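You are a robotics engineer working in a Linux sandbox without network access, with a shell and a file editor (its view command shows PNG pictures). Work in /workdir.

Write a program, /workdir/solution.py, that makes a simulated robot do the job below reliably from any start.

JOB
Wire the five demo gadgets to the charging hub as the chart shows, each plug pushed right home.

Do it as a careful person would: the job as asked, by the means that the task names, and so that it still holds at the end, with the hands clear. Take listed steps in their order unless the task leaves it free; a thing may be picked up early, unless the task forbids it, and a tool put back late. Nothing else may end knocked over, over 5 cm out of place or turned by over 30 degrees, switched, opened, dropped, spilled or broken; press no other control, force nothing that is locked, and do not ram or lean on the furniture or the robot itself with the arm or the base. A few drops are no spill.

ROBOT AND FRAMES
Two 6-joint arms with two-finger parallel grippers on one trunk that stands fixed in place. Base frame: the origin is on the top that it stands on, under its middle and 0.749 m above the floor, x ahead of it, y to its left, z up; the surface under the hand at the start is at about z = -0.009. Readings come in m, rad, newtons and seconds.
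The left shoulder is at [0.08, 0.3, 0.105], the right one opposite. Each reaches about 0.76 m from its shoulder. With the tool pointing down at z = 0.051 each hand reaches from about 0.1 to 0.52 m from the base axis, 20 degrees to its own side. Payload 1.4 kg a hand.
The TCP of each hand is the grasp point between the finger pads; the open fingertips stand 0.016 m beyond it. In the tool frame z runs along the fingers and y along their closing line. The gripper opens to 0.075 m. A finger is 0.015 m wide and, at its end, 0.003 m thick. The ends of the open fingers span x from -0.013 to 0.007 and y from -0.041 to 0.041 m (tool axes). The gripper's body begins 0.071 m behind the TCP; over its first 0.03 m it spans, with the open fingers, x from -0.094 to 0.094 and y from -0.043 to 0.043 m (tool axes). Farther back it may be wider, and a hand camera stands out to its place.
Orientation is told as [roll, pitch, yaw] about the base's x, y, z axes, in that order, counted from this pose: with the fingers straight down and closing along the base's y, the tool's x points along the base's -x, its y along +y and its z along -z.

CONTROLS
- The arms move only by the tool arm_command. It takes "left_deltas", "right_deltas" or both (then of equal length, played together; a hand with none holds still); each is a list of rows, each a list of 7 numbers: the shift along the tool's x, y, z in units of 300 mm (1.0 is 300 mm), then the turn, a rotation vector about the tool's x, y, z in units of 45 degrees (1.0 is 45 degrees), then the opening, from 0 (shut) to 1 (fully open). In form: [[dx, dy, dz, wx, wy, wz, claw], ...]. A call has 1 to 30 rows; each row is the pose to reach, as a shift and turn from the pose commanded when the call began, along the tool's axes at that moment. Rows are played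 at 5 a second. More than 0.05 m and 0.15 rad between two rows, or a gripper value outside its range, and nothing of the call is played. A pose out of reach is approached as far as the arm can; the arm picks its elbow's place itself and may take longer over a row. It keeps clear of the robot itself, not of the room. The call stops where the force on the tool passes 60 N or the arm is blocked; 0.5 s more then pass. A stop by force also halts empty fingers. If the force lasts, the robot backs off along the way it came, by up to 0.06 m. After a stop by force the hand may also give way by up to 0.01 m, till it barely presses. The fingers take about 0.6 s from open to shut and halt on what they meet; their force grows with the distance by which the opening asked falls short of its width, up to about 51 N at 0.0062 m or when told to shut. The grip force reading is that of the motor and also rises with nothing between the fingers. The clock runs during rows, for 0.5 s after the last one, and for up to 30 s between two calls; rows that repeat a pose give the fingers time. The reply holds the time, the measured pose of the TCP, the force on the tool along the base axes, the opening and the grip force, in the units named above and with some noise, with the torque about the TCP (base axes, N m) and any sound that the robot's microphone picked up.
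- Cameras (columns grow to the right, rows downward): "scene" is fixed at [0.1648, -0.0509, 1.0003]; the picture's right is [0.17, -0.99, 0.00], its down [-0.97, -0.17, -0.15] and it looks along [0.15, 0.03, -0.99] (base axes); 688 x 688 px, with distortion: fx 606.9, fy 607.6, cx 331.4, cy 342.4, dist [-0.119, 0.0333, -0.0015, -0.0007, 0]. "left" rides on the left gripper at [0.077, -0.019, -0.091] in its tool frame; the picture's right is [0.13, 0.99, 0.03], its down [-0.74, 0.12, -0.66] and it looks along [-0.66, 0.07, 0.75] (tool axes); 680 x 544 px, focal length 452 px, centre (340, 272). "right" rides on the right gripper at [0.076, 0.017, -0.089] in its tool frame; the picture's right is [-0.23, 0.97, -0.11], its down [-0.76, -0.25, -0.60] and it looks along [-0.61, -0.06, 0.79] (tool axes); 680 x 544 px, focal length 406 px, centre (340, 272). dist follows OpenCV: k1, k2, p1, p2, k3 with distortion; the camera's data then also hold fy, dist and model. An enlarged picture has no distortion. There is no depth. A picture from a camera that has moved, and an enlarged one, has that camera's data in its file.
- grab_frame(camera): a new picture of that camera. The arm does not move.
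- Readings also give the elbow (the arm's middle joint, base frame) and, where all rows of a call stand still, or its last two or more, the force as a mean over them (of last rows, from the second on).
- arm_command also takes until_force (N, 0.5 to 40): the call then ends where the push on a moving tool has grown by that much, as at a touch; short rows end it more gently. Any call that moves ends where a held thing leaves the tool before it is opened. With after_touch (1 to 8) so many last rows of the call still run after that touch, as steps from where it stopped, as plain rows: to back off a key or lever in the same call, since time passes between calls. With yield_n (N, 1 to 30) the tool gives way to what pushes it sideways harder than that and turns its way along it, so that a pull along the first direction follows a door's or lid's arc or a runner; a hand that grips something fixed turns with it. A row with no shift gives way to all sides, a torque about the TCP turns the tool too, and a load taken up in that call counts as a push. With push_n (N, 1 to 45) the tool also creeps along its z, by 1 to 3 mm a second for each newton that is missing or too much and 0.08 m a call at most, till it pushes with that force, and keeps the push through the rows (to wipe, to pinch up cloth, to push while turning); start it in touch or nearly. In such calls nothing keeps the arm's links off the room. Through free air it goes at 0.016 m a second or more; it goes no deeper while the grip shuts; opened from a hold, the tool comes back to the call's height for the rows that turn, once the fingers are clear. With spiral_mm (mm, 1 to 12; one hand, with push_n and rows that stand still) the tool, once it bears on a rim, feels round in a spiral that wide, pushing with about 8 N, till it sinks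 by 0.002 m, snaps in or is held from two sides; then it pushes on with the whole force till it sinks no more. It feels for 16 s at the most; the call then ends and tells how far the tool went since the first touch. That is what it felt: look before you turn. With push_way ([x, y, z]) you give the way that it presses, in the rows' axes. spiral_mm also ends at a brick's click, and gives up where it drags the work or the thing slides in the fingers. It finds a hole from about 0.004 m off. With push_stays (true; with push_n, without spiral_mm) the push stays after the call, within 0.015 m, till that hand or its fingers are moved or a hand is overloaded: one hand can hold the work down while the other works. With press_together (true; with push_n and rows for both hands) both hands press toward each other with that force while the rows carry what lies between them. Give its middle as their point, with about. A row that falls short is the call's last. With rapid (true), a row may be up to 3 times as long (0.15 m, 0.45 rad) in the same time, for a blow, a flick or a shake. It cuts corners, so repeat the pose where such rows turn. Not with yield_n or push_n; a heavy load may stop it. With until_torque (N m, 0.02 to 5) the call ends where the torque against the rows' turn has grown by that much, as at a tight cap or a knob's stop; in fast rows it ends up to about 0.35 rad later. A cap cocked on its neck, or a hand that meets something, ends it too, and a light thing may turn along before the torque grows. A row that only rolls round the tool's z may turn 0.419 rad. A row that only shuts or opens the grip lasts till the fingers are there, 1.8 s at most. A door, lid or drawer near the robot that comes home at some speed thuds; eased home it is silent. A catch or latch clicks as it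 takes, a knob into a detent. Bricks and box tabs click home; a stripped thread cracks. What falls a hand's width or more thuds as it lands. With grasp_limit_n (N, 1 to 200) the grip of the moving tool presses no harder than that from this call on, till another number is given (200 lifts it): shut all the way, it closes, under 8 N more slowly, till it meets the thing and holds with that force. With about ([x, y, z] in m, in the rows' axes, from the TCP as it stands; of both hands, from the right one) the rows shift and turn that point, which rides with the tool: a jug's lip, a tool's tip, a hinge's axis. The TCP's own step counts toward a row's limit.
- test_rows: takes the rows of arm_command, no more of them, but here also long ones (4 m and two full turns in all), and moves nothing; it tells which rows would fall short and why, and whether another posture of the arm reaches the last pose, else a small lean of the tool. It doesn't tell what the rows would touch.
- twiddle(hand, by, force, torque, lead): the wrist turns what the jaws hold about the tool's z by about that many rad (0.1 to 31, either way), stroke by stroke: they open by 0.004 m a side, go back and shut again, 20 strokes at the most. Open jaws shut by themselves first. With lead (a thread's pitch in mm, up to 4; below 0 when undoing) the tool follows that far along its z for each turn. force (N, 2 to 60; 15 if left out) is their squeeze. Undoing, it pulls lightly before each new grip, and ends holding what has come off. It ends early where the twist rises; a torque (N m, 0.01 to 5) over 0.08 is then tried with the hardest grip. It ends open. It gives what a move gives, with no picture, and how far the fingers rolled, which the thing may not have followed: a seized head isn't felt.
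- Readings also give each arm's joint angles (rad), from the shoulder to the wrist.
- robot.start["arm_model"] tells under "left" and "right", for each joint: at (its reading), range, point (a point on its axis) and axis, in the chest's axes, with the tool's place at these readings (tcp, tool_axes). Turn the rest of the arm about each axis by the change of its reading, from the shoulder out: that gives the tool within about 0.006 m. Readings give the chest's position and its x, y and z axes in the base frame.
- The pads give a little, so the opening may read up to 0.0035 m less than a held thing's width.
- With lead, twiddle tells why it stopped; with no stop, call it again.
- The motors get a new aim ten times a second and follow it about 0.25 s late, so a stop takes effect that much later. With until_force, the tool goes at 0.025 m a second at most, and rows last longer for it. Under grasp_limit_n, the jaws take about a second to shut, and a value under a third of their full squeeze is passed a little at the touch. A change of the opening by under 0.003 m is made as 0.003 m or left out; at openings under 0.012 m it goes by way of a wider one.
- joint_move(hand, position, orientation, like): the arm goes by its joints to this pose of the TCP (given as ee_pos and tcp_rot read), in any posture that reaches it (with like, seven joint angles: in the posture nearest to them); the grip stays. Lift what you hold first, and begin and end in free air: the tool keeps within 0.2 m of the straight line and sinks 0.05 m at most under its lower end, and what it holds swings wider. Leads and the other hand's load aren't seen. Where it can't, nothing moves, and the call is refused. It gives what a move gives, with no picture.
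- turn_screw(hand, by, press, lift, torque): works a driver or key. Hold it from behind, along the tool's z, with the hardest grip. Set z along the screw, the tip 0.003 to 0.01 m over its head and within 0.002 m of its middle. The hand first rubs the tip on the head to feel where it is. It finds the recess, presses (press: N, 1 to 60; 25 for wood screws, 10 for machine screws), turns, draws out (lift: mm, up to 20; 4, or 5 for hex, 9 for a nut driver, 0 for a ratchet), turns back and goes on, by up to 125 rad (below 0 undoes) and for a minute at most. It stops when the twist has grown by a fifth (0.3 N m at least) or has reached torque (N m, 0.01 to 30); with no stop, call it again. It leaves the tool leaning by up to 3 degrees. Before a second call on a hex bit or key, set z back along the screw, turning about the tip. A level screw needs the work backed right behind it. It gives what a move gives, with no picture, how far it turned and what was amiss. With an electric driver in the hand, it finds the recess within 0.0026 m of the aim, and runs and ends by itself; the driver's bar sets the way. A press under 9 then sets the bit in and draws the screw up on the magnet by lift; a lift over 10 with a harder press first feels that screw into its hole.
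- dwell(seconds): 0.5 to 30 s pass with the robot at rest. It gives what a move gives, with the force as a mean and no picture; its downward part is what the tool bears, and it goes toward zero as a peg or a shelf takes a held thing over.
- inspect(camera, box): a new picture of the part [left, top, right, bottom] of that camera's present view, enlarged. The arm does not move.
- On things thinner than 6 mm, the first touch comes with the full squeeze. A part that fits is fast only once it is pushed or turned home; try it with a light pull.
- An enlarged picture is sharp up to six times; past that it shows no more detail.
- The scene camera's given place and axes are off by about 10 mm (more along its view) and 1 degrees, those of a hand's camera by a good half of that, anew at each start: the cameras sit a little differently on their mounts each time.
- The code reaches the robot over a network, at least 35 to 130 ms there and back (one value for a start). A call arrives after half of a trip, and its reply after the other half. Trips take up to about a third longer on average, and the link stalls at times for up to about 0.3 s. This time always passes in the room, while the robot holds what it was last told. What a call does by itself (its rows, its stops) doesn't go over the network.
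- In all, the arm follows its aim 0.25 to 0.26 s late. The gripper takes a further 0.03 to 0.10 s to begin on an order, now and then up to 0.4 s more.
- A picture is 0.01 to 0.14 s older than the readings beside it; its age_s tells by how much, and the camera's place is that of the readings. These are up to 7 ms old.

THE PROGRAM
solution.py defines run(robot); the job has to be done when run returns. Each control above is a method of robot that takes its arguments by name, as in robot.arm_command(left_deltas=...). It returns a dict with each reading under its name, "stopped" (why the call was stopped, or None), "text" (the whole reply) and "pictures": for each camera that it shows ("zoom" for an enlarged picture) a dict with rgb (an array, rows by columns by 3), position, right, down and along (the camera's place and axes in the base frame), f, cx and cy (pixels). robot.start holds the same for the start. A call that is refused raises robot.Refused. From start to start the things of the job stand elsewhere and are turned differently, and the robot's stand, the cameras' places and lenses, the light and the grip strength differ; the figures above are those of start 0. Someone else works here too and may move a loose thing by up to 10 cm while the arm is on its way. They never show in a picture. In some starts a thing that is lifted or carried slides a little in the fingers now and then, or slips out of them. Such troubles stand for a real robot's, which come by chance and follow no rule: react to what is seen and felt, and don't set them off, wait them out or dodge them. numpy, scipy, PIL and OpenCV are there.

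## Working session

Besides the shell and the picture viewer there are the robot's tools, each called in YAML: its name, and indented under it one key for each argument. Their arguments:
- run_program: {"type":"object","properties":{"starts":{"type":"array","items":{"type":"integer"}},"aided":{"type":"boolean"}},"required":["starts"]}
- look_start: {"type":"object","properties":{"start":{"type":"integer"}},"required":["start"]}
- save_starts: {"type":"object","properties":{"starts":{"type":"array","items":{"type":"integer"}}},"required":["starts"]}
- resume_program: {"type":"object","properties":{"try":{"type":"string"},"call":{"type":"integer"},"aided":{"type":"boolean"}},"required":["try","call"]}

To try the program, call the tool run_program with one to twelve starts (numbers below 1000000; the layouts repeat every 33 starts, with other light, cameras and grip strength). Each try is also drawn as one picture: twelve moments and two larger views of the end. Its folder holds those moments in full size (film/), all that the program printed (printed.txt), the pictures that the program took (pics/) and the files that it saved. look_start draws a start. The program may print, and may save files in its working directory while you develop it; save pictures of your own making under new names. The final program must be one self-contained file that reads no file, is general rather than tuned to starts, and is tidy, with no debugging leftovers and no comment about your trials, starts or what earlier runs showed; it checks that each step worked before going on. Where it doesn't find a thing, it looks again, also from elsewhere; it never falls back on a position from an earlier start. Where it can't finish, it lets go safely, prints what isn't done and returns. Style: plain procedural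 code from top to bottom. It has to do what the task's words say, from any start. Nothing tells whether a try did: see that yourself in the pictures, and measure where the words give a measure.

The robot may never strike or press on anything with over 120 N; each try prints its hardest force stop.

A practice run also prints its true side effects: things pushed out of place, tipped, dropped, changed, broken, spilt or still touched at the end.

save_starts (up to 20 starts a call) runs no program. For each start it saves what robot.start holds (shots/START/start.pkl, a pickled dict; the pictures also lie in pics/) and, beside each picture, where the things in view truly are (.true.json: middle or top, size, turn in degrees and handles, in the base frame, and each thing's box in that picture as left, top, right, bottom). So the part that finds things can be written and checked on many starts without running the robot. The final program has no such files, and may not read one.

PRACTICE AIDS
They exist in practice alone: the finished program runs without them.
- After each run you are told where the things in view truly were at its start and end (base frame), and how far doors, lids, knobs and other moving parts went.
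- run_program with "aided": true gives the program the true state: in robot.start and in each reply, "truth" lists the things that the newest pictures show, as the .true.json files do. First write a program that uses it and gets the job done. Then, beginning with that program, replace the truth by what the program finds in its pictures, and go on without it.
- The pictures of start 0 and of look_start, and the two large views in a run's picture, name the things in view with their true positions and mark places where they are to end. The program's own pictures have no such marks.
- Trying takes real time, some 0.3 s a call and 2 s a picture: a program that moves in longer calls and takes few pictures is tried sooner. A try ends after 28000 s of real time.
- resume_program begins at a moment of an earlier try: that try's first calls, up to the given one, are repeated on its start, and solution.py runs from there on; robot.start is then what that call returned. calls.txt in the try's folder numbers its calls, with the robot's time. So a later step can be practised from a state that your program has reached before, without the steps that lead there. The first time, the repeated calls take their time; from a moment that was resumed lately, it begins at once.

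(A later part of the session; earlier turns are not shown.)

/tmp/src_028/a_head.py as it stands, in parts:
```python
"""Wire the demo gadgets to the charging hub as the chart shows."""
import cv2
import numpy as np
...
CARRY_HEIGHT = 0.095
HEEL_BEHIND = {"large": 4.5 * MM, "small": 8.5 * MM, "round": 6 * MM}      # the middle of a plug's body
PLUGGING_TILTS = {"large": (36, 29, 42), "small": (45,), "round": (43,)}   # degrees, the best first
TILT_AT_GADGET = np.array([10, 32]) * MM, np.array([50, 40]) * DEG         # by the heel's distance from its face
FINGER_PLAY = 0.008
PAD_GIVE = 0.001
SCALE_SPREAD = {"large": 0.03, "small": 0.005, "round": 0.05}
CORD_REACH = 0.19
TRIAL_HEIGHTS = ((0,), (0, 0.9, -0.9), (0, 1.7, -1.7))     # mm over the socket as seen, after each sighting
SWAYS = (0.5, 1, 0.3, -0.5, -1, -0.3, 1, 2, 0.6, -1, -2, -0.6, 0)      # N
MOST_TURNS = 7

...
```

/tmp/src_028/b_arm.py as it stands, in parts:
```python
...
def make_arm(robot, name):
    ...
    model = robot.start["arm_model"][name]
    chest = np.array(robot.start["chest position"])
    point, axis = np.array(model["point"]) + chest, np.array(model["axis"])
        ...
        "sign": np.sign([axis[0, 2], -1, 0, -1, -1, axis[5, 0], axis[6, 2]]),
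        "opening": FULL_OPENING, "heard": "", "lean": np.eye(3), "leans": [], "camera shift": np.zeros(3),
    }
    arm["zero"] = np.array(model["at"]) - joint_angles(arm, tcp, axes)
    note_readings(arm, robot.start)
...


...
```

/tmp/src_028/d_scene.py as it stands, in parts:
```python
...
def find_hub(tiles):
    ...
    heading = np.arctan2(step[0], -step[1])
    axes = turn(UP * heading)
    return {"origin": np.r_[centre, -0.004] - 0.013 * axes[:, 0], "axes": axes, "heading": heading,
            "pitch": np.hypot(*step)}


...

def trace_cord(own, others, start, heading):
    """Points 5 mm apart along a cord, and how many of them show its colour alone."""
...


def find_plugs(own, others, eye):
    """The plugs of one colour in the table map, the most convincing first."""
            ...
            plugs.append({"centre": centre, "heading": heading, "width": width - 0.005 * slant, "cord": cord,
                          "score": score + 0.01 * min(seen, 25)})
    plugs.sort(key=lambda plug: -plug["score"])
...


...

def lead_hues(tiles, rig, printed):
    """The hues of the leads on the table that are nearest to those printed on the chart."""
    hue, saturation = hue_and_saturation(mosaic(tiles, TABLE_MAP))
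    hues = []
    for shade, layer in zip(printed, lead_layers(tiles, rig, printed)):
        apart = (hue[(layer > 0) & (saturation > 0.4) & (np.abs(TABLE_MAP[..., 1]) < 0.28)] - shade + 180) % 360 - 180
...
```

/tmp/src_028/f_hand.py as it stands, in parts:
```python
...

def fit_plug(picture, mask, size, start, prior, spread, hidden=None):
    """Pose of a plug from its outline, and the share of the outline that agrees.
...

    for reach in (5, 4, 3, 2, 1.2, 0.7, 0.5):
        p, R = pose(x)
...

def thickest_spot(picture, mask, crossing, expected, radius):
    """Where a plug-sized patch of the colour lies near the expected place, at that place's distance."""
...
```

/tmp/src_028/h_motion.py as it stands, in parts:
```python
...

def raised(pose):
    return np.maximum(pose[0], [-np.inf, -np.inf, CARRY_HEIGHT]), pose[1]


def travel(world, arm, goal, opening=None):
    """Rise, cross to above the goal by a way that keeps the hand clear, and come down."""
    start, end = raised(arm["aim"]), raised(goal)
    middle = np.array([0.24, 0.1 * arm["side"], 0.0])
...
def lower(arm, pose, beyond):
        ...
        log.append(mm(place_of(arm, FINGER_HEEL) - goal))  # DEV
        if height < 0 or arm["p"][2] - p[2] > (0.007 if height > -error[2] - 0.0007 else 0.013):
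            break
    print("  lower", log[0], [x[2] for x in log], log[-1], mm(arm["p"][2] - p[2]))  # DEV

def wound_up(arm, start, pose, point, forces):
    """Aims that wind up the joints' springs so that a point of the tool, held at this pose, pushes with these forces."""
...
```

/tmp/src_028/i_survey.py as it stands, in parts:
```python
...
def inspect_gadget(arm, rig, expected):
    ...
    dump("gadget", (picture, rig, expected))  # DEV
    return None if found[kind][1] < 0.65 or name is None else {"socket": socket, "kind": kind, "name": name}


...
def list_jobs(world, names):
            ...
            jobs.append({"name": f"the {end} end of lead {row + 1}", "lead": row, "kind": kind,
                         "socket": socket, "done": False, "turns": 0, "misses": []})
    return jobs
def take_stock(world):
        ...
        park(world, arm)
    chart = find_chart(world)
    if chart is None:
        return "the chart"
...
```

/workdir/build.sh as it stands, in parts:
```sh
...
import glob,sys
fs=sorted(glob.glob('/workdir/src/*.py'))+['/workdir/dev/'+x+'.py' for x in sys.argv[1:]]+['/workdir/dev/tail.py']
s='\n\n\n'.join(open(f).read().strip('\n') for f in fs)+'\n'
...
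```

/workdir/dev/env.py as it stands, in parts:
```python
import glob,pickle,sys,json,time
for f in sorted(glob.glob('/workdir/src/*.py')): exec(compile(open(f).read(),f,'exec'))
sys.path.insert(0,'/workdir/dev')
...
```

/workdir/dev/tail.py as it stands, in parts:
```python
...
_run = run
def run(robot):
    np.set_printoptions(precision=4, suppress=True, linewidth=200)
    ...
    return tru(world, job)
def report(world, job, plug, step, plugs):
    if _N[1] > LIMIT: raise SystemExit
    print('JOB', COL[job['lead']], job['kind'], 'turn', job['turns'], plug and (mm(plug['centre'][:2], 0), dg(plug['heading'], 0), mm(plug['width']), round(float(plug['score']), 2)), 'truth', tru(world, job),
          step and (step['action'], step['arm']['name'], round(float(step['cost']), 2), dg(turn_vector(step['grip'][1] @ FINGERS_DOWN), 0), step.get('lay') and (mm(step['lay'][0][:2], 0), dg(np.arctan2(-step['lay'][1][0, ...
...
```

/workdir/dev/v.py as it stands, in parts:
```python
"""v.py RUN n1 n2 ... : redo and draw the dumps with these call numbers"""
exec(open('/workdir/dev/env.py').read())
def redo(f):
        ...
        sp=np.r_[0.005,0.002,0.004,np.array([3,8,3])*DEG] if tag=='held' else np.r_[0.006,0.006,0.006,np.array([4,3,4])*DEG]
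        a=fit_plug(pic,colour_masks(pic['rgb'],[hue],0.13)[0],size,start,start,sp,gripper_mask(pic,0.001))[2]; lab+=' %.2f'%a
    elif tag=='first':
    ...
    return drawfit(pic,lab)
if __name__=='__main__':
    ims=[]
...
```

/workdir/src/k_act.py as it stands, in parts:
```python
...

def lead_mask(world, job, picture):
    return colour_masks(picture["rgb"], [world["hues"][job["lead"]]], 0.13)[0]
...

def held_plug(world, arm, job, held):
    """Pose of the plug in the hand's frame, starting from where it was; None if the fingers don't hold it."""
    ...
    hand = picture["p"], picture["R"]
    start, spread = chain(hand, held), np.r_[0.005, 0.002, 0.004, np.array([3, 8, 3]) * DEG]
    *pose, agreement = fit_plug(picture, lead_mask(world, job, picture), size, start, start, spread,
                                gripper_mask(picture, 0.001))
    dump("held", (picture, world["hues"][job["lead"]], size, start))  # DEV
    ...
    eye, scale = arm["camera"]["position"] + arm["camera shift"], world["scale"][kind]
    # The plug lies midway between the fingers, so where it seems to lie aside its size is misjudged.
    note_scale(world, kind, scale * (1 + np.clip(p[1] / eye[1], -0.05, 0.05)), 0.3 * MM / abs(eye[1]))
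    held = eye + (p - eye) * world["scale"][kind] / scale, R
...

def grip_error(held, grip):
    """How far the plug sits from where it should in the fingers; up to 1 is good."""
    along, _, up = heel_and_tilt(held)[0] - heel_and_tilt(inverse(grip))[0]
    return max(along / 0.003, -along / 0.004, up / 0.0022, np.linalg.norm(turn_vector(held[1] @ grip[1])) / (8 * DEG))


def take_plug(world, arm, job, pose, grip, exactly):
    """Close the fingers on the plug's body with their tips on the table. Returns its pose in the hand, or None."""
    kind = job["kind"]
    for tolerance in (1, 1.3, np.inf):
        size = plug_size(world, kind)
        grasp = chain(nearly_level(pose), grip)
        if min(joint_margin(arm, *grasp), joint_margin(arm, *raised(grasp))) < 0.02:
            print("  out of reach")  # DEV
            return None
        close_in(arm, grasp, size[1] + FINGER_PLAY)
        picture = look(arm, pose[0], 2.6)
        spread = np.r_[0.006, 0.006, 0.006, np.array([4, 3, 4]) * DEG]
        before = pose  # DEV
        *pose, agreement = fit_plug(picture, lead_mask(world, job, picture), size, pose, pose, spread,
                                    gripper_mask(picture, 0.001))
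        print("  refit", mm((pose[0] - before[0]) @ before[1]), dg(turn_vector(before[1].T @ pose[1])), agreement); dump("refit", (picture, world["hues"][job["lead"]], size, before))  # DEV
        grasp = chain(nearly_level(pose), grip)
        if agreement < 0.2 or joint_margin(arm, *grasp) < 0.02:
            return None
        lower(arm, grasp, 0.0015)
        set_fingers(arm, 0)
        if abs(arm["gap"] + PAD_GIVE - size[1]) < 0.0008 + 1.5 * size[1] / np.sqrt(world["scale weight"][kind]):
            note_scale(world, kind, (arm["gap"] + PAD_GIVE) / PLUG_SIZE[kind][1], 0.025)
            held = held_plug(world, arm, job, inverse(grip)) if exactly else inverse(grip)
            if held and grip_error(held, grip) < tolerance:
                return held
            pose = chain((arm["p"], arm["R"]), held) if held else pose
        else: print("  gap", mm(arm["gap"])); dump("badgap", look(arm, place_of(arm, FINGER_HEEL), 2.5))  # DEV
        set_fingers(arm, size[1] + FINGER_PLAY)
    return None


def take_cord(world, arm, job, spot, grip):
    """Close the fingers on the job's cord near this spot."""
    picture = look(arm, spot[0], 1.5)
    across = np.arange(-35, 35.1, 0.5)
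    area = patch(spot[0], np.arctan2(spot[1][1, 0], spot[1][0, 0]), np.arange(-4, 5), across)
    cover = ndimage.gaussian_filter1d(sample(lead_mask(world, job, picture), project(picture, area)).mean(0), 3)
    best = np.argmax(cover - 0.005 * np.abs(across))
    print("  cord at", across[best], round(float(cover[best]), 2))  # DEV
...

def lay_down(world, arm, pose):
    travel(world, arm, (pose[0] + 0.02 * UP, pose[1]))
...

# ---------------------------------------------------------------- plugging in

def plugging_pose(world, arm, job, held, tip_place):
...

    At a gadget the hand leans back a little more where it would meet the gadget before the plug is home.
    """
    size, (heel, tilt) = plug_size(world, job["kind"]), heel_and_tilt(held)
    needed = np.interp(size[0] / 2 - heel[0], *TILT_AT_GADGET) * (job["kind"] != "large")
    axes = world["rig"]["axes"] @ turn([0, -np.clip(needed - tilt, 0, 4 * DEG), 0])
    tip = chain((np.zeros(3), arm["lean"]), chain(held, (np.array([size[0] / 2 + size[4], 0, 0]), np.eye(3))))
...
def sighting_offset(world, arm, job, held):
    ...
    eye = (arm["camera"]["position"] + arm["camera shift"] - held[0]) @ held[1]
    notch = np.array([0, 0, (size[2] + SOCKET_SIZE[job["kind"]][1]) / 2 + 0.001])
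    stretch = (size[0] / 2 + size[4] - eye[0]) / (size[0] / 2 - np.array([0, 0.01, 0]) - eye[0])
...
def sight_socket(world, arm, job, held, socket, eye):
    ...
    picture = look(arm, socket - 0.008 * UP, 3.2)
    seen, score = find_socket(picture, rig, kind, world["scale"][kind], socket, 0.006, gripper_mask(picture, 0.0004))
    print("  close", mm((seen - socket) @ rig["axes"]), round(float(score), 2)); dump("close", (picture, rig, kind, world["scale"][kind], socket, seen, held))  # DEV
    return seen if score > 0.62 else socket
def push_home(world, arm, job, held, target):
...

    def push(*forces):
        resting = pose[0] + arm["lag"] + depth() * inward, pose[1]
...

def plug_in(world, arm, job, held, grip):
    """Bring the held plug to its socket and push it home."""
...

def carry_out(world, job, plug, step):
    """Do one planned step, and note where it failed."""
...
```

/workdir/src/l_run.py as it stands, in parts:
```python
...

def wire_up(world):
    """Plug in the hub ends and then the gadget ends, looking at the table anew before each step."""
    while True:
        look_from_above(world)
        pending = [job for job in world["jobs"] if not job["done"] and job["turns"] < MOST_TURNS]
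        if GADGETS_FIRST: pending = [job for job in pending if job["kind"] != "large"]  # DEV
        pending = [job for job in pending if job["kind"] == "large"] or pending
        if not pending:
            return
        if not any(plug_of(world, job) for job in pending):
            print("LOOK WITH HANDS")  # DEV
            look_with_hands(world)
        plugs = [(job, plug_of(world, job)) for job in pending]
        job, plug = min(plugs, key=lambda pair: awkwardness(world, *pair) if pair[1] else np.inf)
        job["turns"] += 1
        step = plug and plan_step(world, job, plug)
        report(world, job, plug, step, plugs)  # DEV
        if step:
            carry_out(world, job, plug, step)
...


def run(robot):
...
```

View /tmp/v.png

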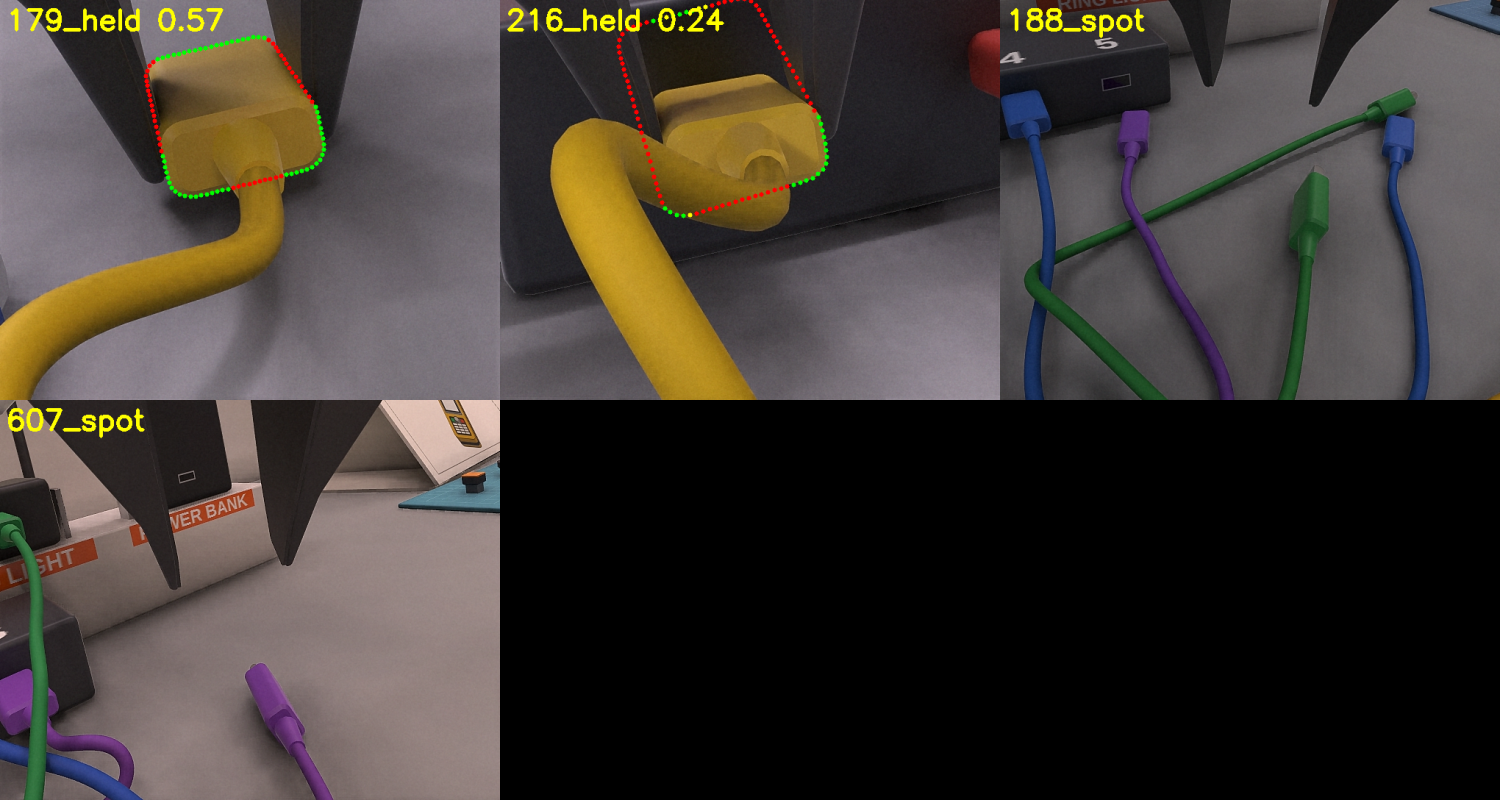

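```bash
cd /workdir && cat > /tmp/ed.py <<'E'
exec(open('/workdir/dev/env.py').read())
def between(f,a,b,new):
    f='/workdir/src/'+f; s=open(f).read(); i=s.index(a); j=s.index(b,i) if b else len(s); open(f,'w').write(s[:i]+new+s[j:])
between('d_scene.py','def trace_cord','def find_plugs','''def trace_cord(own, others, centre, heading):
    """Points 5 mm apart along a plug's cord, as far as it is seen, and how many of them show its colour alone."""
    points, seen, hidden, length = [patch(centre, heading, [-20], [0])[0, 0]], 0, 0, 1
    turns = np.arange(-165, 166, 5) * DEG
    ahead = cv2.circle(own.copy(), table_cells(centre).round().astype(int), 17, 0, -1)
    while len(points) < 64 and hidden < 9:
        ways = -np.column_stack([np.cos(heading + turns), np.sin(heading + turns), 0 * turns])
        probes = points[-1] + ways[:, None] * (np.arange(3, 12, 2) * MM)[:, None]
        shown, crossed = read_map(ahead, probes).mean(1), read_map(others, probes).mean(1)
        k = np.argmax(shown + 0.3 * crossed - np.minimum(0.25 * turns ** 2, 0.35))
        heading += turns[k]
        points.append(points[-1] + 5 * MM * ways[k])
        cv2.line(ahead, *table_cells(np.array([points[-3:][0], points[-2]])).round().astype(int), 0, 5)
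        hidden = 0 if shown[k] > 0.4 else hidden + (1 if crossed[k] > 0.3 else 3)
        length = length if hidden else len(points)
        seen += shown[k] > 0.4 and read_map(own, patch(points[-1], heading, [0], [-5, 5])).max() < 0.3
    return np.array(points[:length]), seen


''')
sub('d_scene.py','''        axes = turn(UP * heading)
        cord, seen = trace_cord(own, others, centre - 0.02 * axes[:, 0], heading + np.pi)
        slant = abs((eye - centre) @ axes[:, 1]) / (eye - centre)[2]
''','''        cord, seen = trace_cord(own, others, centre, heading)
        slant = abs((eye - centre) @ turn(UP * heading)[:, 1]) / (eye - centre)[2]
''')
sub('d_scene.py','score + 0.01 * min(seen, 25)','score + 0.006 * min(seen, 42)')
sub('d_scene.py','\n\n\n\ndef lead_hues','\n\ndef lead_hues')
sub('f_hand.py','''def fit_plug(picture, mask, size, start, prior, spread, hidden=None):''','''def fit_outline(picture, mask, reaches, size, start, prior, spread, hidden=None):''')
sub('f_hand.py','for reach in (5, 4, 3, 2, 1.2, 0.7, 0.5):','for reach in reaches:')
sub('f_hand.py','''def thickest_spot(''','''def fit_plug(picture, hue, *details):
    """The best of the fits from far and from near, with and without the plug's glow on the things beside it."""
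    mask, faintest = (colour_masks(picture["rgb"], [hue], palest)[0] for palest in (0.13, 0.07))
    chroma = np.ptp(cv2.GaussianBlur(picture["rgb"], (0, 0), 1), axis=2).astype(np.float32)
    chroma /= np.percentile(np.r_[chroma[mask > 0.9], 1], 75) + 1
    gloss = np.ones((int(0.02 * picture["f"]) * 2 + 1, 1))
    body = np.minimum(cv2.morphologyEx(mask * np.clip(8 * chroma - 1.5, 0, 1), cv2.MORPH_CLOSE, gloss), faintest)
    fits = [fit_outline(picture, each, FIT_REACHES[first:], *details) for each in (body, mask) for first in (0, 3)]
    k = np.argmax([fit[2] for fit in fits]); fit_outline(picture, (body, mask)[k // 2], FIT_REACHES[3 * (k % 2):], *details)  # DEV
    return max(fits, key=lambda fit: fit[2])


def thickest_spot(''')
between('a_head.py','HEEL_BEHIND','FINGER_PLAY','''HEEL_BEHIND = {"large": 5.5 * MM, "small": 10 * MM, "round": 7 * MM}       # the middle of a plug's body
PLUGGING_TILTS = {"large": (36, 29, 42), "small": (43,), "round": (40,)}   # degrees, the best first
TILT_AT_TALL_GADGET = np.array([10, 32]) * MM, np.array([50, 40]) * DEG    # by the heel's distance from its face
FIT_REACHES = (5, 4, 3, 2, 1.2, 0.7, 0.5)                                  # mm, round by round
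''')
sub('a_head.py','CORD_REACH = 0.19\n','CORD_REACH = 0.225\n')
sub('a_head.py','MOST_TURNS = 7','PUSHES = (19, 24, 29, 35)                                               # N\nMOST_TURNS = 9')
# motion
sub('h_motion.py','''def raised(pose):
    return np.maximum(pose[0], [-np.inf, -np.inf, CARRY_HEIGHT]), pose[1]


def travel(world, arm, goal, opening=None):''','''def raised(pose, height=CARRY_HEIGHT):
    return np.maximum(pose[0], [-np.inf, -np.inf, height]), pose[1]


def travel(world, arm, goal, opening=None, height=CARRY_HEIGHT):''')
sub('h_motion.py','raised(arm["aim"]), raised(goal)','raised(arm["aim"], height), raised(goal, height)')
sub('h_motion.py','''        if height < 0 or arm["p"][2] - p[2] > (0.007 if height > -error[2] - 0.0007 else 0.013):
''','''        stalled = over_it and count > 0 and height > -error[2] - 0.0007
        if height < 0 or arm["p"][2] - p[2] > (0.007 if stalled else 0.019):
''')
sub('b_arm.py','"camera shift": np.zeros(3),\n','"camera shift": np.zeros(3),\n        "overreach": 0.0,\n')
# survey: round scale
sub('i_survey.py','''    return None if found[kind][1] < 0.65 or name is None else {"socket": socket, "kind": kind, "name": name}
''','''    if found[kind][1] < 0.65 or name is None:
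        return None
    scale = np.linalg.norm(socket - picture["position"]) / np.linalg.norm(found[kind][0] - picture["position"])
    return {"socket": socket, "kind": kind, "scale": scale, "name": name}
''')
sub('i_survey.py','''    chart = find_chart(world)
''','''    for gadget in world["gadgets"].values():
        note_scale(world, gadget["kind"], gadget["scale"], 0.025)
    chart = find_chart(world)
''')
sub('i_survey.py','''"socket": socket, "done": False, "turns": 0, "misses": []})''','''"socket": socket, "plug": None, "done": False, "turns": 0, "misses": []})''')
E
python3 /tmp/ed.py
cat >> dev/env.py <<'E'
def between(f,a,b,new):
    f='/workdir/src/'+f; s=open(f).read(); i=s.index(a); j=s.index(b,i) if b else len(s); open(f,'w').write(s[:i]+new+s[j:])
E
cat > src/j_plan.py <<'E'
# ---------------------------------------------------------------- keeping track of the plugs

def plug_size(world, kind):
    return PLUG_SIZE[kind] * world["scale"][kind]


def note_scale(world, kind, scale, spread):
    """Weigh a new measure of a kind of plug's scale against what is known of it."""
    world["scale weight"][kind] += spread ** -2
    world["scale"][kind] += (scale - world["scale"][kind]) * spread ** -2 / world["scale weight"][kind]


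def socket_place(world, job):
    return world["rig"]["origin"] + world["rig"]["axes"] @ job["socket"]


def other_end(world, job):
    return next(other for other in world["jobs"] if other["lead"] == job["lead"] and other is not job)


def note_failure(job, way):
    job["misses"].append((job["plug"]["centre"], way))


def failures(job, centre, way=None):
    """How often the job's plug, lying here, has failed in this way or in any."""
    return sum(way in (tried, None) and np.linalg.norm(place - centre) < 0.025 for place, tried in job["misses"])


def lying(world, centre, heading):
    return np.r_[centre[:2], world["table"] + 0.004], turn(UP * heading)


def heading_of(way):
    return np.arctan2(way[1], way[0])


def doubt(world, job, plug):
    """How ill this plug, or None for a hidden one, suits the job."""
    if plug is None:
        return 2.6
    if job["done"]:
        return np.linalg.norm((plug["centre"] - socket_place(world, job))[:2]) / 0.012 - 1
    misfit = abs(plug["width"] - plug_size(world, job["kind"])[1]) / 0.005
    strayed = np.linalg.norm(plug["centre"] - job["plug"]["centre"]) / 0.15 if job["plug"] else 0
    return min(misfit, 0.7) + min(strayed, 0.4) + 2.5 * (1.75 - plug["score"]) + 0.9 * failures(job, plug["centre"], "not there")


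def note_plugs(world, layers, eye):
    """Add the plugs in these table maps to those seen of each lead, and give each job its own.

    A plug that can't be seen is taken to lie where its cord goes out of sight.
    """
    for lead, (plugs, own) in enumerate(zip(world["plugs"], layers)):
        plugs += find_plugs(own, np.clip(layers.sum(0) - own, 0, 1), eye)[:4]
        ends = [job for job in world["jobs"] if job["lead"] == lead]
        pairs = [(a, b) for a in plugs + [None] for b in plugs + [None]
                 if not a or not b or np.linalg.norm(a["centre"] - b["centre"]) > 0.014]
        pair = min(pairs, key=lambda pair: doubt(world, ends[0], pair[0]) + doubt(world, ends[1], pair[1]))
        for job, plug, other in zip(ends, pair, pair[::-1]):
            if not plug and other and len(other["cord"]) > 15:
                cord = other["cord"][::-1]
                plug = {"centre": cord[0], "heading": heading_of(cord[0] - cord[3]), "width": 0, "cord": cord[4:], "score": 0}
            job["plug"] = plug


def seated_share(world, job, tiles):
    """How much of a plug's body shows, from above, at the job's socket."""
    area = patch(socket_place(world, job), world["rig"]["heading"], np.arange(-80, 41), np.arange(-60, 61))
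    mask = colour_masks(mosaic(tiles, area), [world["hues"][job["lead"]]])[0]
    return cv2.blur(mask, (8, 22))[60:74, 52:69].max()


def look_from_above(world):
    """Find the leads and their plugs as they lie now, and check those that are plugged in."""
    for arm in world["arms"]:
        park(world, arm)
    rig, shift = world["rig"], world["shift"] * [1, 1, 0]
    area = TABLE_MAP[::10, 30:-30:10]
    area = area[(area - rig["origin"]) @ rig["axes"][:, 0] < 0.1]
    tiles = take_tiles(world["robot"], "scene", world["view"], area - shift, 0.8 * MM)
    tiles = [moved(tile, (shift, np.eye(3))) for tile in tiles]
    popped = any("pop" in arm["heard"] for arm in world["arms"])
    for job in world["jobs"]:
        if job["done"] and seated_share(world, job, tiles) < 0.8: print("SEAT", job["name"], seated_share(world, job, tiles), popped)  # DEV
        job["done"] = job["done"] and seated_share(world, job, tiles) > (0.6 if popped else 0.3)
    for arm in world["arms"]:
        arm["heard"] = ""
    world["layers"], world["plugs"] = lead_layers(tiles, rig, world["hues"]), [[] for _ in world["hues"]]
    note_plugs(world, world["layers"], tiles[0]["position"])
    dump("table", dict({k: v for k, v in world.items() if k not in ("robot", "arms", "view", "layers")}, tiles=tiles, truth=dict(world["robot"].truth)))  # DEV


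def look_with_hands(world):
    """Search the table with the hands' cameras, for plugs that can't be seen from above."""
    for arm in world["arms"]:
        for x, y, heading in ((0.3, 0.33, 0), (0.3, 0.1, 50), (0.14, 0.08, 80), (0.25, -0.02, 70)):
            pose = np.array([x, y * arm["side"], 0.15]), attitude(-heading * DEG * arm["side"], 5 * DEG)
            if joint_margin(arm, *pose) > 0.05 and clearance(world, arm, [pose], FULL_OPENING)[0] > 0.02:
                travel(world, arm, pose, FULL_OPENING)
                picture = look(arm)
                note_plugs(world, lead_layers([picture], world["rig"], world["hues"]), picture["position"])
        park(world, arm)


# ---------------------------------------------------------------- choosing the next step

def clutter(world, job, pose, behind, ahead, aside):
    """Share of the table round a place that other leads cover; the distances are in mm."""
    area = patch(pose[0], heading_of(pose[1][:, 0]), np.arange(-behind, ahead + 1, 2), np.arange(-aside, aside + 1, 2))
    return sum(read_map(layer, area).mean() for lead, layer in enumerate(world["layers"]) if lead != job["lead"])


def lies_under(world, job, lead):
    """Whether that lead lies across the job's cord."""
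    cord = job["plug"]["cord"]
    points = np.linspace(cord[:-1], cord[1:], 5, endpoint=False).reshape(-1, 3)
    across = np.tile(np.cross(UP, np.diff(cord, axis=0)), (5, 1)) * 0.3
    own = np.max([read_map(world["layers"][job["lead"]], points + side * across) for side in (-1, 0, 1)], 0)
    return np.sum((own < 0.5) & (read_map(world["layers"][lead], points) > 0.5)) > 1


def awkwardness(world, job):
    """Low for a plug that can be taken now without linking two leads, burying one or hanging a cord over a free port."""
    rig, plug, other = world["rig"], job["plug"], other_end(world, job)
    if plug is None:
        return 20 + job["turns"]
    cost = 8 * clutter(world, job, lying(world, plug["centre"], plug["heading"]), 24, 16, 10)
    cost += -1.5 if job["turns"] in (1, 2) else 0.4 * job["turns"]
    low, high = sorted([job["socket"][1], other["socket"][1]])
    for port in world["jobs"]:
        gadget = other_end(world, port)
        if port["kind"] == "large" and port["lead"] != job["lead"]:
            if not gadget["done"] and lies_under(world, job, port["lead"]):
                span = port["socket"][1], gadget["socket"][1]
                cost += 0.7 + max(min(span) - high, low - max(span), 0) / 0.04
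            cost += 1.2 * (job["kind"] != "large" and not port["done"] and low - 0.05 < port["socket"][1] < high + 0.01)
    u, v, _ = ((plug["cord"] - rig["origin"]) @ rig["axes"]).T
    cost += np.interp(np.min(np.maximum(np.abs(v) - 0.12, 0) - u), [-0.01, 0.01, 0.2], [-1.5, 0, 2])
    loose = [(end["plug"]["centre"] - rig["origin"]) @ rig["axes"] for end in (job, other) if end["plug"] and not end["done"]]
    return cost - 1.5 * any(u > -0.1 and abs(v) < 0.13 for u, v, _ in loose)


def grip_pose(kind, tilt, reverse=False):
    """The hand's pose on a plug, in the plug's frame."""
    R = attitude(np.pi * reverse, tilt)
    return np.array([HEEL_BEHIND[kind] * (2 * reverse - 1), 0, -PLUG_SIZE[kind][2] / 2]) - R @ FINGER_HEEL, R


def hover_pose(pose):
    """From here the hand's camera sees what the hand is about to take."""
    return pose[0] + 0.045 * UP, pose[1] @ turn([0, 10 * DEG, 0])


def strain(world, arm, pose):
    """How near a grasp comes to the joints' limits and to obstacles; infinite if it can't be made."""
    poses = [pose, hover_pose(pose), raised(pose), raised(hover_pose(pose))]
    margin = min(joint_margin(arm, *each) for each in poses)
    if margin < 0.1:
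        return np.inf
    room = np.min(clearance(world, arm, poses, 0.022) - [0.002, 0.008, 0.015, 0.015])
    return np.inf if room < 0 else 3 * max(0.35 - margin, 0) + 80 * max(0.012 - room, 0)


def plugging_grips(world, job):
    """The arms and grips that can bring the job's plug to its socket, each with a cost."""
    rig, grips = world["rig"], []
    for arm in world["arms"]:
        for rank, tilt in enumerate(PLUGGING_TILTS[job["kind"]]):
            grip = grip_pose(job["kind"], tilt * DEG)
            poses = [chain((socket_place(world, job) + rig["axes"] @ offset, rig["axes"]), grip)
                     for offset in ([0.02, 0, 0.02], [-0.06, -0.03 * arm["side"], 0.02])]
            margin = min(joint_margin(arm, *pose) for pose in poses + [raised(poses[1])])
            grips.append((margin, 0.3 * (rank > 0) + 3 * max(0.45 - margin, 0), arm, grip))
    least = min(0.2, max(grip[0] for grip in grips))
    return [grip[1:] for grip in grips if grip[0] >= least]


def cord_reaches(world, job, point, used):
    """Whether the cord, less this much of it, reaches from its other end to the point."""
    other = other_end(world, job)
    anchor = socket_place(world, other) - 0.05 * world["rig"]["axes"][:, 0]
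    return not other["done"] or np.linalg.norm(point - anchor) < CORD_REACH - used


def laying_places(world, job):
    """Poses in which the plug could be laid down for a better grip, each with a cost, the cheapest first."""
    rig, plug, places = world["rig"], job["plug"], []
    for centre in patch(rig["origin"], rig["heading"], np.arange(-70, -230, -25), np.arange(-250, 251, 25)).reshape(-1, 3):
        cost = 5 * np.linalg.norm(centre - plug["centre"]) + 0.4 * failures(job, centre)
        for heading in rig["heading"] + np.arange(-120, 121, 20) * DEG:
            pose = lying(world, centre, heading)
            if centre[0] > 0.13 and cord_reaches(world, job, pose[0] - 0.035 * pose[1][:, 0], 0.035):
                crowded = 15 * clutter(world, job, pose, 30, 26, 20) + 3 * clutter(world, job, pose, 130, -30, 16)
                places.append((cost + crowded + 0.4 * abs(wrap(heading - plug["heading"])), pose))
    places.sort(key=lambda place: place[0])
    grips = plugging_grips(world, job)
    limit = 0.8 + min(cost for cost, _, _ in grips)

    def handy(p, R):
        return any(all(cost + strain(world, arm, chain((p, R @ turn(UP * off)), grip)) < limit for off in (-0.35, 0.35))
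                   for cost, arm, grip in grips)

    chosen = list(itertools.islice((place for place in places if handy(*place[1])), 120))
    return chosen + [(2 + cost, pose) for cost, pose in places[::3] if np.linalg.norm(pose[0] - plug["centre"]) > 0.06]


def tugging_places(world, job, spot, length):
    """Poses to which the cord, held so far from the plug, could be drawn to free it; with costs, the cheapest first."""
    rig, centre, places = world["rig"], job["plug"]["centre"], []
    for angle in np.arange(-75, 76, 25) * DEG:
        heading = heading_of(centre - spot[0]) + angle
        for distance in (0.04, 0.07):
            landing, end = (lying(world, centre - far * turn(UP * heading)[:, 0], heading) for far in (distance, distance + length))
            u, v, _ = (landing[0] - rig["origin"]) @ rig["axes"]
            astray = max(u + 0.07, 0) + max(0.15 - landing[0][0], 0) + max(abs(v) - 0.2, 0)
            if end[0][0] > 0.08 and cord_reaches(world, job, end[0], length - 0.03):
                cost = 0.3 * abs(angle) + 12 * astray + 8 * clutter(world, job, landing, 24, 16, 12)
                places.append((cost, (end[0], spot[1])))
    return sorted(places, key=lambda place: place[0])


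def laying_pose(world, arm, places, grip):
    """The first of the places that the hand reaches with this grip: its cost and the hand's pose."""
    poses = ((cost, chain(place, grip)) for cost, place in places)
    return next((choice for choice in poses if strain(world, arm, choice[1]) < 0.7), (np.inf, None))


def ways_to_take(world, job):
    """Each way to take the job's plug: its cost, the action, the arm, the grip, where it grips and how far down the cord."""
    plug, cord = job["plug"], job["plug"]["cord"]
    pose = lying(world, plug["centre"], plug["heading"])
    crowded = 25 * clutter(world, job, pose, 24, 16, 9) if plug["score"] else np.inf
    rolled = failures(job, plug["centre"], "rolled") or plug["width"] < 0.8 * plug_size(world, job["kind"])[1]
    for cost, arm, grip in plugging_grips(world, job):
        yield cost + crowded + 2.5 * rolled, "plug in", arm, grip, pose, 0
    for arm, tilt, reverse in itertools.product(world["arms"], (0, 20, 38), (False, True)):
        grip = grip_pose(job["kind"], tilt * DEG, reverse)
        yield 1 + crowded + 0.2 * reverse + 0.005 * tilt + 2 * rolled * (tilt > 20), "shift", arm, grip, pose, 0
        for k in range(3, min(len(cord) - 2, 31), 3):
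            spot = lying(world, cord[k], heading_of(cord[k - 2] - cord[k + 2]))
            if read_map(world["layers"][job["lead"]], cord[k - 1:k + 2]).mean() > 0.4:
                cost = 1.8 + 0.03 * k + 0.01 * tilt + 15 * clutter(world, job, spot, 10, 10, 9)
                yield cost, "tug", arm, grip, spot, 0.02 + 0.005 * k


def plan_step(world, job):
    """The best way to take the plug: straight to its socket, or to a better place by its body or its cord."""
    ways = []
    for cost, action, arm, grip, spot, length in ways_to_take(world, job):
        cost += strain(world, arm, chain(spot, grip)) + 0.8 * failures(job, job["plug"]["centre"], action + arm["name"])
        ways.append({"cost": cost, "action": action, "arm": arm, "grip": grip, "spot": spot, "length": length})
    best, places = {"cost": np.inf}, None
    for way in sorted(ways, key=lambda way: way["cost"]):
        if way["cost"] >= best["cost"]:
            break
        if way["action"] == "shift":
            way["places"] = places = places or laying_places(world, job)
        elif way["action"] == "tug":
            way["places"] = tugging_places(world, job, way["spot"], way["length"])
        if "places" in way:
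            extra, way["lay"] = laying_pose(world, way["arm"], way["places"], way["grip"])
            way["cost"] += 0.6 * extra
        best = min(best, way, key=lambda way: way["cost"])
    return best if best["cost"] < np.inf else None
E
sed -i 's/^import cv2$/import itertools\n\nimport cv2/' src/a_head.py
cat > /tmp/ed.py <<'E'
exec(open('/workdir/dev/env.py').read())
between('k_act.py','def lead_mask','def held_plug','''def roll_of(pose):
    return np.arctan2(pose[1][2, 1], pose[1][2, 2])


def grasp_pose(arm, pose, grip):
    """The hand's pose on a plug that lies so, following its slope and roll as far as the table allows."""
    roll, slope, heading = Rotation.from_matrix(pose[1]).as_euler("xyz")
    roll = np.clip(roll, -22 * DEG, 22 * DEG) * (abs(roll) < 62 * DEG)
    R = Rotation.from_euler("xyz", [roll, np.clip(slope, -3 * DEG, 10 * DEG), heading]).as_matrix()
    p, R = chain((pose[0], R), grip)
    return p - arm["overreach"] * np.cross(R[:, 1], UP), R


def spot_plug(world, arm, job, expected):
    """Pose of the job's plug under the hovering hand; None if it isn't there."""
    picture = look(arm, expected[0], 1.5)
    masks = colour_masks(picture["rgb"], world["hues"], 0.13)
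    spot = thickest_spot(picture, masks[job["lead"]], masks.sum(0) - masks[job["lead"]], expected[0], 0.045)
    dump("spot", (picture, world["hues"], job, plug_size(world, job["kind"]), expected))  # DEV
    if spot is None:
        print("  no spot")  # DEV
        return None

    def best_fit(kind):
        best, spread = (None, None, 0), np.r_[0.02, 0.02, 0.01, np.array([12, 6, 15]) * DEG]
        for roll in (0, 30, -30) if kind == "round" else (0, 90, 45, -45):
            if best[2] < 0.78:
                R = expected[1] @ turn([roll * DEG, 0, 0])
                fit = fit_plug(picture, world["hues"][job["lead"]], plug_size(world, kind), (spot, R), (expected[0], R), spread)
                best = fit if fit[2] > best[2] * 1.12 else best
        return best

    own, other = best_fit(job["kind"]), other_end(world, job)
    rival = 0 if other["done"] else best_fit(other["kind"])[2]
    if own[2]: print("  spot", mm((own[0] - expected[0]) @ expected[1], 0), dg(turn_vector(expected[1].T @ own[1]), 0), own[2], rival)  # DEV
    return None if own[2] < 0.25 or rival > max(own[2] + 0.1, 0.78) else own[:2]


''')
sub('k_act.py','''np.array([3, 8, 3]) * DEG]
    *pose, agreement = fit_plug(picture, lead_mask(world, job, picture), size, start, start, spread,
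                                gripper_mask(picture, 0.001))''','''np.array([5, 8, 3]) * DEG]
    *pose, agreement = fit_plug(picture, world["hues"][job["lead"]], size, start, start, spread, gripper_mask(picture, 0.001))''')
sub('k_act.py','''    # The plug lies midway between the fingers, so where it seems to lie aside its size is misjudged.
    note_scale(''','''    if abs(R[1, 2]) < 0.05:
        # Held flat, the plug lies midway between the fingers; where it seems to lie aside, its size is misjudged.
        note_scale(''')
between('k_act.py','def grip_error','def take_cord','''def grip_error(held, grip):
    """How far the plug sits from where it should in the fingers; up to 1 is good."""
    (heel, tilt), (right_heel, right_tilt) = heel_and_tilt(held), heel_and_tilt(inverse(grip))
    along, _, up = heel - right_heel
    return max(along / 0.0035, -along / 0.004, up / 0.0022, abs(held[1][1, 2]) / 0.3,
               (right_tilt - tilt) / (8 * DEG), (tilt - right_tilt) / (46 * DEG - right_tilt))


def take_plug(world, arm, job, pose, grip, exactly):
    """Close the fingers on the plug's body with their tips on the table. Returns its pose in the hand, or None."""
    kind = job["kind"]
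    for tolerance in (1, 1.3, np.inf):
        size, grasp = plug_size(world, kind), grasp_pose(arm, pose, grip)
        if min(joint_margin(arm, *grasp), joint_margin(arm, *raised(grasp))) < 0.02:
            print("  out of reach")  # DEV
            return None
        close_in(arm, grasp, size[1] + FINGER_PLAY)
        picture = look(arm, pose[0], 2.6)
        spread = np.r_[0.006, 0.006, 0.006, np.array([6, 3, 4]) * DEG]
        before = pose  # DEV
        *pose, agreement = fit_plug(picture, world["hues"][job["lead"]], size, pose, pose, spread, gripper_mask(picture, 0.001))
        print("  refit", mm((pose[0] - before[0]) @ before[1]), dg(turn_vector(before[1].T @ pose[1])), agreement); dump("refit", (picture, world["hues"][job["lead"]], size, before))  # DEV
        grasp = grasp_pose(arm, pose, grip)
        if agreement < 0.2 or joint_margin(arm, *grasp) < 0.02:
            return None
        lower(arm, grasp, 0.0015)
        set_fingers(arm, 0)
        width, hand = arm["gap"] + PAD_GIVE, (arm["p"], arm["R"])
        held = chain(inverse(grasp), pose)
        if abs(width - size[1]) < 0.0012:
            if not exactly:
                return held
            move(arm, hand[0] + 0.03 * UP, step=0.012)
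            seen = held_plug(world, arm, job, held)
            if seen:
                arm["overreach"] += 0.5 * np.clip(heel_and_tilt(seen)[0][0] + HEEL_BEHIND[kind], -0.005, 0.005)
            if not seen or grip_error(seen, grip) < tolerance:
                return seen or held
            lower(arm, hand, -0.001)
            pose = chain((arm["p"], arm["R"]), seen)
        elif abs(width - size[2]) < 0.001:
            print("  gap edge")  # DEV
            note_failure(job, "rolled")
            return None if exactly else chain(inverse(grip), (np.zeros(3), turn([np.pi / 2, 0, 0])))
        else: print("  gap", mm(arm["gap"])); dump("badgap", look(arm, place_of(arm, FINGER_HEEL), 2.5))  # DEV
        set_fingers(arm, size[1] + FINGER_PLAY)
    return None


''')
sub('k_act.py','''    area = patch(spot[0], np.arctan2(spot[1][1, 0], spot[1][0, 0]), np.arange(-4, 5), across)
    cover = ndimage.gaussian_filter1d(sample(lead_mask(world, job, picture), project(picture, area)).mean(0), 3)
''','''    area = patch(spot[0], heading_of(spot[1][:, 0]), np.arange(-4, 5), across)
    mask = colour_masks(picture["rgb"], [world["hues"][job["lead"]]])[0]
    cover = ndimage.gaussian_filter1d(sample(mask, project(picture, area)).mean(0), 3)
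''')
between('k_act.py','def lay_down','# ---------------------------------------------------------------- plugging in','''def lay_down(world, arm, pose, height):
    """Carry what the hand holds at this height to the pose, and leave it on the table."""
    travel(world, arm, (pose[0] + 0.02 * UP, pose[1]), height=height)
    lower(arm, pose, 0.02)
    let_go(arm)


def lay_flat(world, job, step, held):
    """Lay the plug at its new place, with the hand rolled over so that the plug settles on a broad face."""
    roll = roll_of(chain(step["grip"], held))
    rolls = [roll] if abs(roll) < 70 * DEG else [roll, -roll][::(-1) ** job["turns"]]
    grips = [chain((np.zeros(3), turn([-np.clip(each, -55 * DEG, 55 * DEG), 0, 0])), step["grip"]) for each in rolls]
    poses = (laying_pose(world, step["arm"], step["places"], grip)[1] for grip in grips)
    print("  lay flat", dg(rolls, 0))  # DEV
    lay_down(world, step["arm"], next(filter(None, poses), step["lay"]), 0.055)


''')
sub('k_act.py','''    At a gadget the hand leans back a little more where it would meet the gadget before the plug is home.''','''    The hand leans back a little more where it would meet a tall gadget before the plug is home.''')
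sub('k_act.py','''*TILT_AT_GADGET) * (job["kind"] != "large")
    axes = world["rig"]["axes"] @ turn([0, -np.clip(needed - tilt, 0, 4 * DEG), 0])''','''*TILT_AT_TALL_GADGET) * (job["kind"] == "small")
    axes = world["rig"]["axes"] @ turn([0, -np.clip(needed - tilt, 0, 3 * DEG), 0])''')
sub('k_act.py','''[1]) / 2 + 0.001])''','''[1]) / 2 + 0.0018])''')
sub('k_act.py','''    seen, score = find_socket(picture, rig, kind, world["scale"][kind], socket, 0.006, gripper_mask(picture, 0.0004))
''','''    p, R = chain((picture["p"], picture["R"]), held)
    body = cv2.convexHull(project(picture, p + body_points(plug_size(world, kind)) @ R.T).astype(np.int32))
    hidden = cv2.fillConvexPoly(gripper_mask(picture, 0.0004), body, 1)
    seen, score = find_socket(picture, rig, kind, world["scale"][kind], socket, 0.006, hidden)
''')
between('k_act.py','    def push(*forces):','def plug_in','''    def push(*efforts):
        aims = []
        for ahead, aside, nod in efforts:
            R = turn(-left * nod * DEG) @ pose[1]
            resting = target + arm["lag"] + depth() * inward - R @ tip, R
            aims.append(wound_up(arm, resting, tip, ahead * inward + aside * left))
        play(arm, through([arm["aim"]] + aims))
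        log.append((efforts[len(efforts) // 2][0], *mm((place_of(arm, tip) - target) @ axes)))  # DEV

    log = []  # DEV
    for count in range(6):
        error = poke(arm, pose, tip, inward) @ axes
        log.append(mm(error))  # DEV
        if error[0] > 0.0012 or (np.abs(error[1:]) < np.array([1.0, 0.5]) * (1 + 0.15 * count) * MM).all():
            break
    print("  poke", *log); log = []  # DEV
    snaps = arm["heard"].count("snap")
    push(*[(2, sway, 0) for sway in SWAYS], *[(force, 0, 0) for force in (5, 8, 11, 14, 14)])
    for force in PUSHES + (None,):
        push((6, 0, 0), (2, 0, 0))
        if arm["heard"].count("snap") > snaps or depth() < 0.0018 or force is None:
            break
        nod = 3 * (force > PUSHES[0])
        push((force / 2, 0, -nod), (force, 0, -nod), (force, 1.5, nod), (force, -1.5, nod), (PUSHES[0], 0, 0))
    outcome = "home" if arm["heard"].count("snap") > snaps else "stuck" if force is None else "missed"
    print("  push", outcome, *log, spy(world, arm, job, outcome))  # DEV
    push((0, 0, 0))
    for force in (6, 12, 18, 24):
        if outcome != "home" and depth() > 0.0005:
            push((-force / 2, 0, 0), (-force, 1, 0), (-force, -1, 0), (-force, 0, 0))
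            print("  pulled", mm(depth()))  # DEV
    return outcome


''')
between('k_act.py','def carry_out',None,'''def carry_out(world, job, step):
    """Do one planned step, and note where it failed."""
    arm, grip, action = step["arm"], step["grip"], step["action"]
    arm["lean"] = np.eye(3)
    grasp = chain(step["spot"], grip)
    travel(world, arm, hover_pose(grasp), 0.03)
    note_failure(job, action + arm["name"])
    if action == "tug":
        held = take_cord(world, arm, job, step["spot"], grip)
    else:
        pose = spot_plug(world, arm, job, step["spot"])
        if pose is None or (action == "plug in" and abs(roll_of(pose)) > 38 * DEG):
            note_failure(job, "rolled" if pose else "not there")
            return
        held = take_plug(world, arm, job, pose, grip, action == "plug in")
    if not held:
        let_go(arm)
    elif action == "tug":
        lay_down(world, arm, step["lay"], 0.035)
    elif action == "shift":
        lay_flat(world, job, step, held)
    elif grip_error(held, grip) < 1.6 and plug_in(world, arm, job, held, grip):
        job["done"] = True
        let_go(arm)
    else:
        lay_down(world, arm, laying_pose(world, arm, laying_places(world, job), grip)[1] or grasp, CARRY_HEIGHT)
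''')
between('h_motion.py','def wound_up',None,'''def wound_up(arm, pose, point, force):
    """The aim that winds up the joints' springs so that a point of the tool, held at this pose, pushes with this force."""
    q = joint_angles(arm, *pose)
    if q is None:
        return pose
    places = np.array([chain(tool_pose(arm, q + change), (point, np.eye(3)))[0] for change in 1e-5 * np.eye(8, 7)])
    levers = (places[:7] - places[7]) / 1e-5
    low, high = arm["range"].T
    return tool_pose(arm, np.clip(q + levers @ force / JOINT_STIFFNESS, low + 0.02, high - 0.02))


def through(poses):
    return [pose for start, end in zip(poses, poses[1:]) for pose in line(start, end, 0.025)]


def poke(arm, pose, tip, way):
    """Back off, run in to the pose and lean on what is there. Returns how far the tip ends from its place."""
    p, R = pose[0] + arm["lag"], pose[1]
    run_in = [(p - way * back * MM, R) for back in (16, 16, 10, 5, 2, 0)]
    play(arm, through([arm["aim"]] + run_in + [wound_up(arm, (p, R), tip, force * way) for force in (1, 2)]))
    error = place_of(arm, tip) - pose[0] - R @ tip
    arm["lag"] = arm["lag"] - 0.55 * np.clip(error - way * (error @ way), -0.004, 0.004)
    return error
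''')
between('l_run.py','def wire_up','def run(robot)','''def wire_up(world):
    """Plug in each lead's hub end and then its gadget end, looking at the table anew before each step."""
    while True:
        look_from_above(world)
        pending = [job for job in world["jobs"] if not job["done"] and job["turns"] < MOST_TURNS]
        loose = [job["lead"] for job in pending if job["kind"] == "large"]
        pending = [job for job in pending if job["kind"] == "large" or job["lead"] not in loose]
        if not pending:
            return
        job = min(pending, key=lambda job: awkwardness(world, job))
        if not job["plug"] or (not job["plug"]["score"] and job["turns"] % 3 == 2):
            print("LOOK WITH HANDS")  # DEV
            look_with_hands(world)
        step = job["plug"] and plan_step(world, job)
        report(world, job, step, pending)  # DEV
        job["turns"] += 1
        if step:
            carry_out(world, job, step)
        print("RESULT", job["name"], job["done"])  # DEV


''')
sub('/workdir/dev/tail.py',"def report(world, job, plug, step, plugs):\n    if _N[1] > LIMIT: raise SystemExit\n","def report(world, job, step, pending):\n    if _N[1] > LIMIT: raise SystemExit\n    plug = job['plug']; print('ORDER', *['%s%s %.1f' % (COL[j['lead']][0], j['kind'][0], awkwardness(world, j)) for j in pending])\n")
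sub('/workdir/dev/v.py',"fit_plug(pic,colour_masks(pic['rgb'],[hue],0.13)[0],","fit_plug(pic,hue,")
E
python3 /tmp/ed.py; cat > dev/t4.py <<'E'
"""t4.py RUN n ... : redo look_from_above + plan on table dumps and draw"""
exec(open('/workdir/dev/env.py').read())
COL='yrgbp'
def load_world(run,n):
    f=[f for f in P(run,'table') if int(f.split('/')[-1][:4])<=n][-1]; w=ld(f)
    w['arms']=arms0(int(run.split('start')[1])%33); w['layers']=lead_layers(w['tiles'],w['rig'],w['hues']); w['plugs']=[[] for _ in range(5)]
    for j in w['jobs']: j.setdefault('plug',None); j['misses']=[m for m in j['misses'] if isinstance(m[1],str) and int(run[:3])>28]
    note_plugs(w,w['layers'],w['tiles'][0]['position']); return w
def show(w,label,plan=True):
    S=1.25; im=cv2.resize(bgr(mosaic(w['tiles'],TABLE_MAP)),None,fx=S,fy=S,interpolation=cv2.INTER_CUBIC); px=lambda p:tuple((table_cells(p)*S).astype(int).tolist())
    pend=[j for j in w['jobs'] if not j['done']]; loose=[j['lead'] for j in pend if j['kind']=='large']
    for j in pend:
        if j['plug']: cv2.putText(im,j['kind'][0].upper()+('?' if not j['plug']['score'] else ''),px(j['plug']['centre']),0,0.5,(255,255,255),1)
    pend=[j for j in pend if j['kind']=='large' or j['lead'] not in loose]
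    if pend and plan:
        j=min(pend,key=lambda j:awkwardness(w,j)); t=time.time(); st=j['plug'] and plan_step(w,j)
        print(label,*['%s%s %.1f<%s'%(COL[k['lead']],k['kind'][0],awkwardness(w,k),''.join(COL[l] for l in range(5) if l!=k['lead'] and k['plug'] and lies_under(w,k,l))) for k in pend],'=>',COL[j['lead']],st and (st['action'],st['arm']['name'],round(float(st['cost']),2)),round(time.time()-t,1),'seat',[round(float(seated_share(w,k,w['tiles'])),2) for k in w['jobs'] if k['done']])
        if j['plug']:
            for q in j['plug']['cord']: cv2.circle(im,px(q),1,(255,255,255),-1)
        if st and 'lay' in st:
            pl=chain(st['lay'],inverse(st['grip'])); cv2.line(im,px(st['spot'][0]),px(pl[0]),(0,0,0),1); cv2.arrowedLine(im,px(pl[0]),px(pl[0]+0.025*pl[1][:,0]),(255,255,0),2)
    c=px(w['rig']['origin']); im=np.pad(im,((100,100),(100,100),(0,0)))[c[1]+30:c[1]+430,c[0]+100-375:c[0]+100+375].copy(); cv2.putText(im,label,(5,390),0,0.7,(0,255,255),2); return im
if __name__=='__main__':
    ims=[]
    for a in sys.argv[1:]:
        if 'start' in a: run=a
        else: ims.append(show(load_world(run,int(a)),run[9:]+' '+a))
    ims+=[ims[0]*0]*(len(ims)%2); cv2.imwrite('/tmp/v.png',np.vstack([np.hstack(ims[i:i+2]) for i in range(0,len(ims),2)]))
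E
python3 dev/t4.py 028_start2 36 279 028_start17 39 028_start31 35 707 028_start5 38 539 028_start31 232
```

```text
2 36 yl 2.3<g rl 5.7<p gl -0.0< bl 2.8<yg pl 1.9< => g ('plug in', 'right', 0.96) 0.0 seat []
2 279 yr 7.7<rgbp rs 1.7<b bs 5.6<yrgp ps 5.1<r => r ('tug', 'right', 2.68) 0.0 seat [1.0, 1.0, 1.0, 1.0, 1.0, 1.0]
17 39 yl 3.8<b rl 1.8< gl -0.3<p bl 1.3< pl 3.6<y => g ('plug in', 'right', 0.0) 0.0 seat []
31 35 yl -1.0< rl 1.9< gl -0.4< bl -0.6< pl 1.6< => y ('plug in', 'left', 0.11) 0.0 seat []
31 707 ps 0.3< => p ('shift', 'left', 3.82) 0.6 seat [0.74, 1.0, 1.0, 1.0, 1.0, 1.0, 1.0, 1.0, 0.0]
5 38 yl 4.9<p rl 3.3<b gl 0.1< bl 1.0<g pl 2.7<gb => g ('plug in', 'right', 0.0) 0.1 seat []
5 539 yl 6.9<rgb rs 2.8<b gr 1.5<bp bs 6.0<yrp ps 13.3<yrb => g ('plug in', 'right', 0.62) 0.0 seat [1.0, 0.89, 1.0, 0.93]
31 232 yr 2.4<rg rs 1.9<g gr 4.6<rp bs 1.3< pl 3.7<rg => b ('plug in', 'right', 0.0) 0.1 seat [1.0, 1.0, 1.0, 1.0]
```

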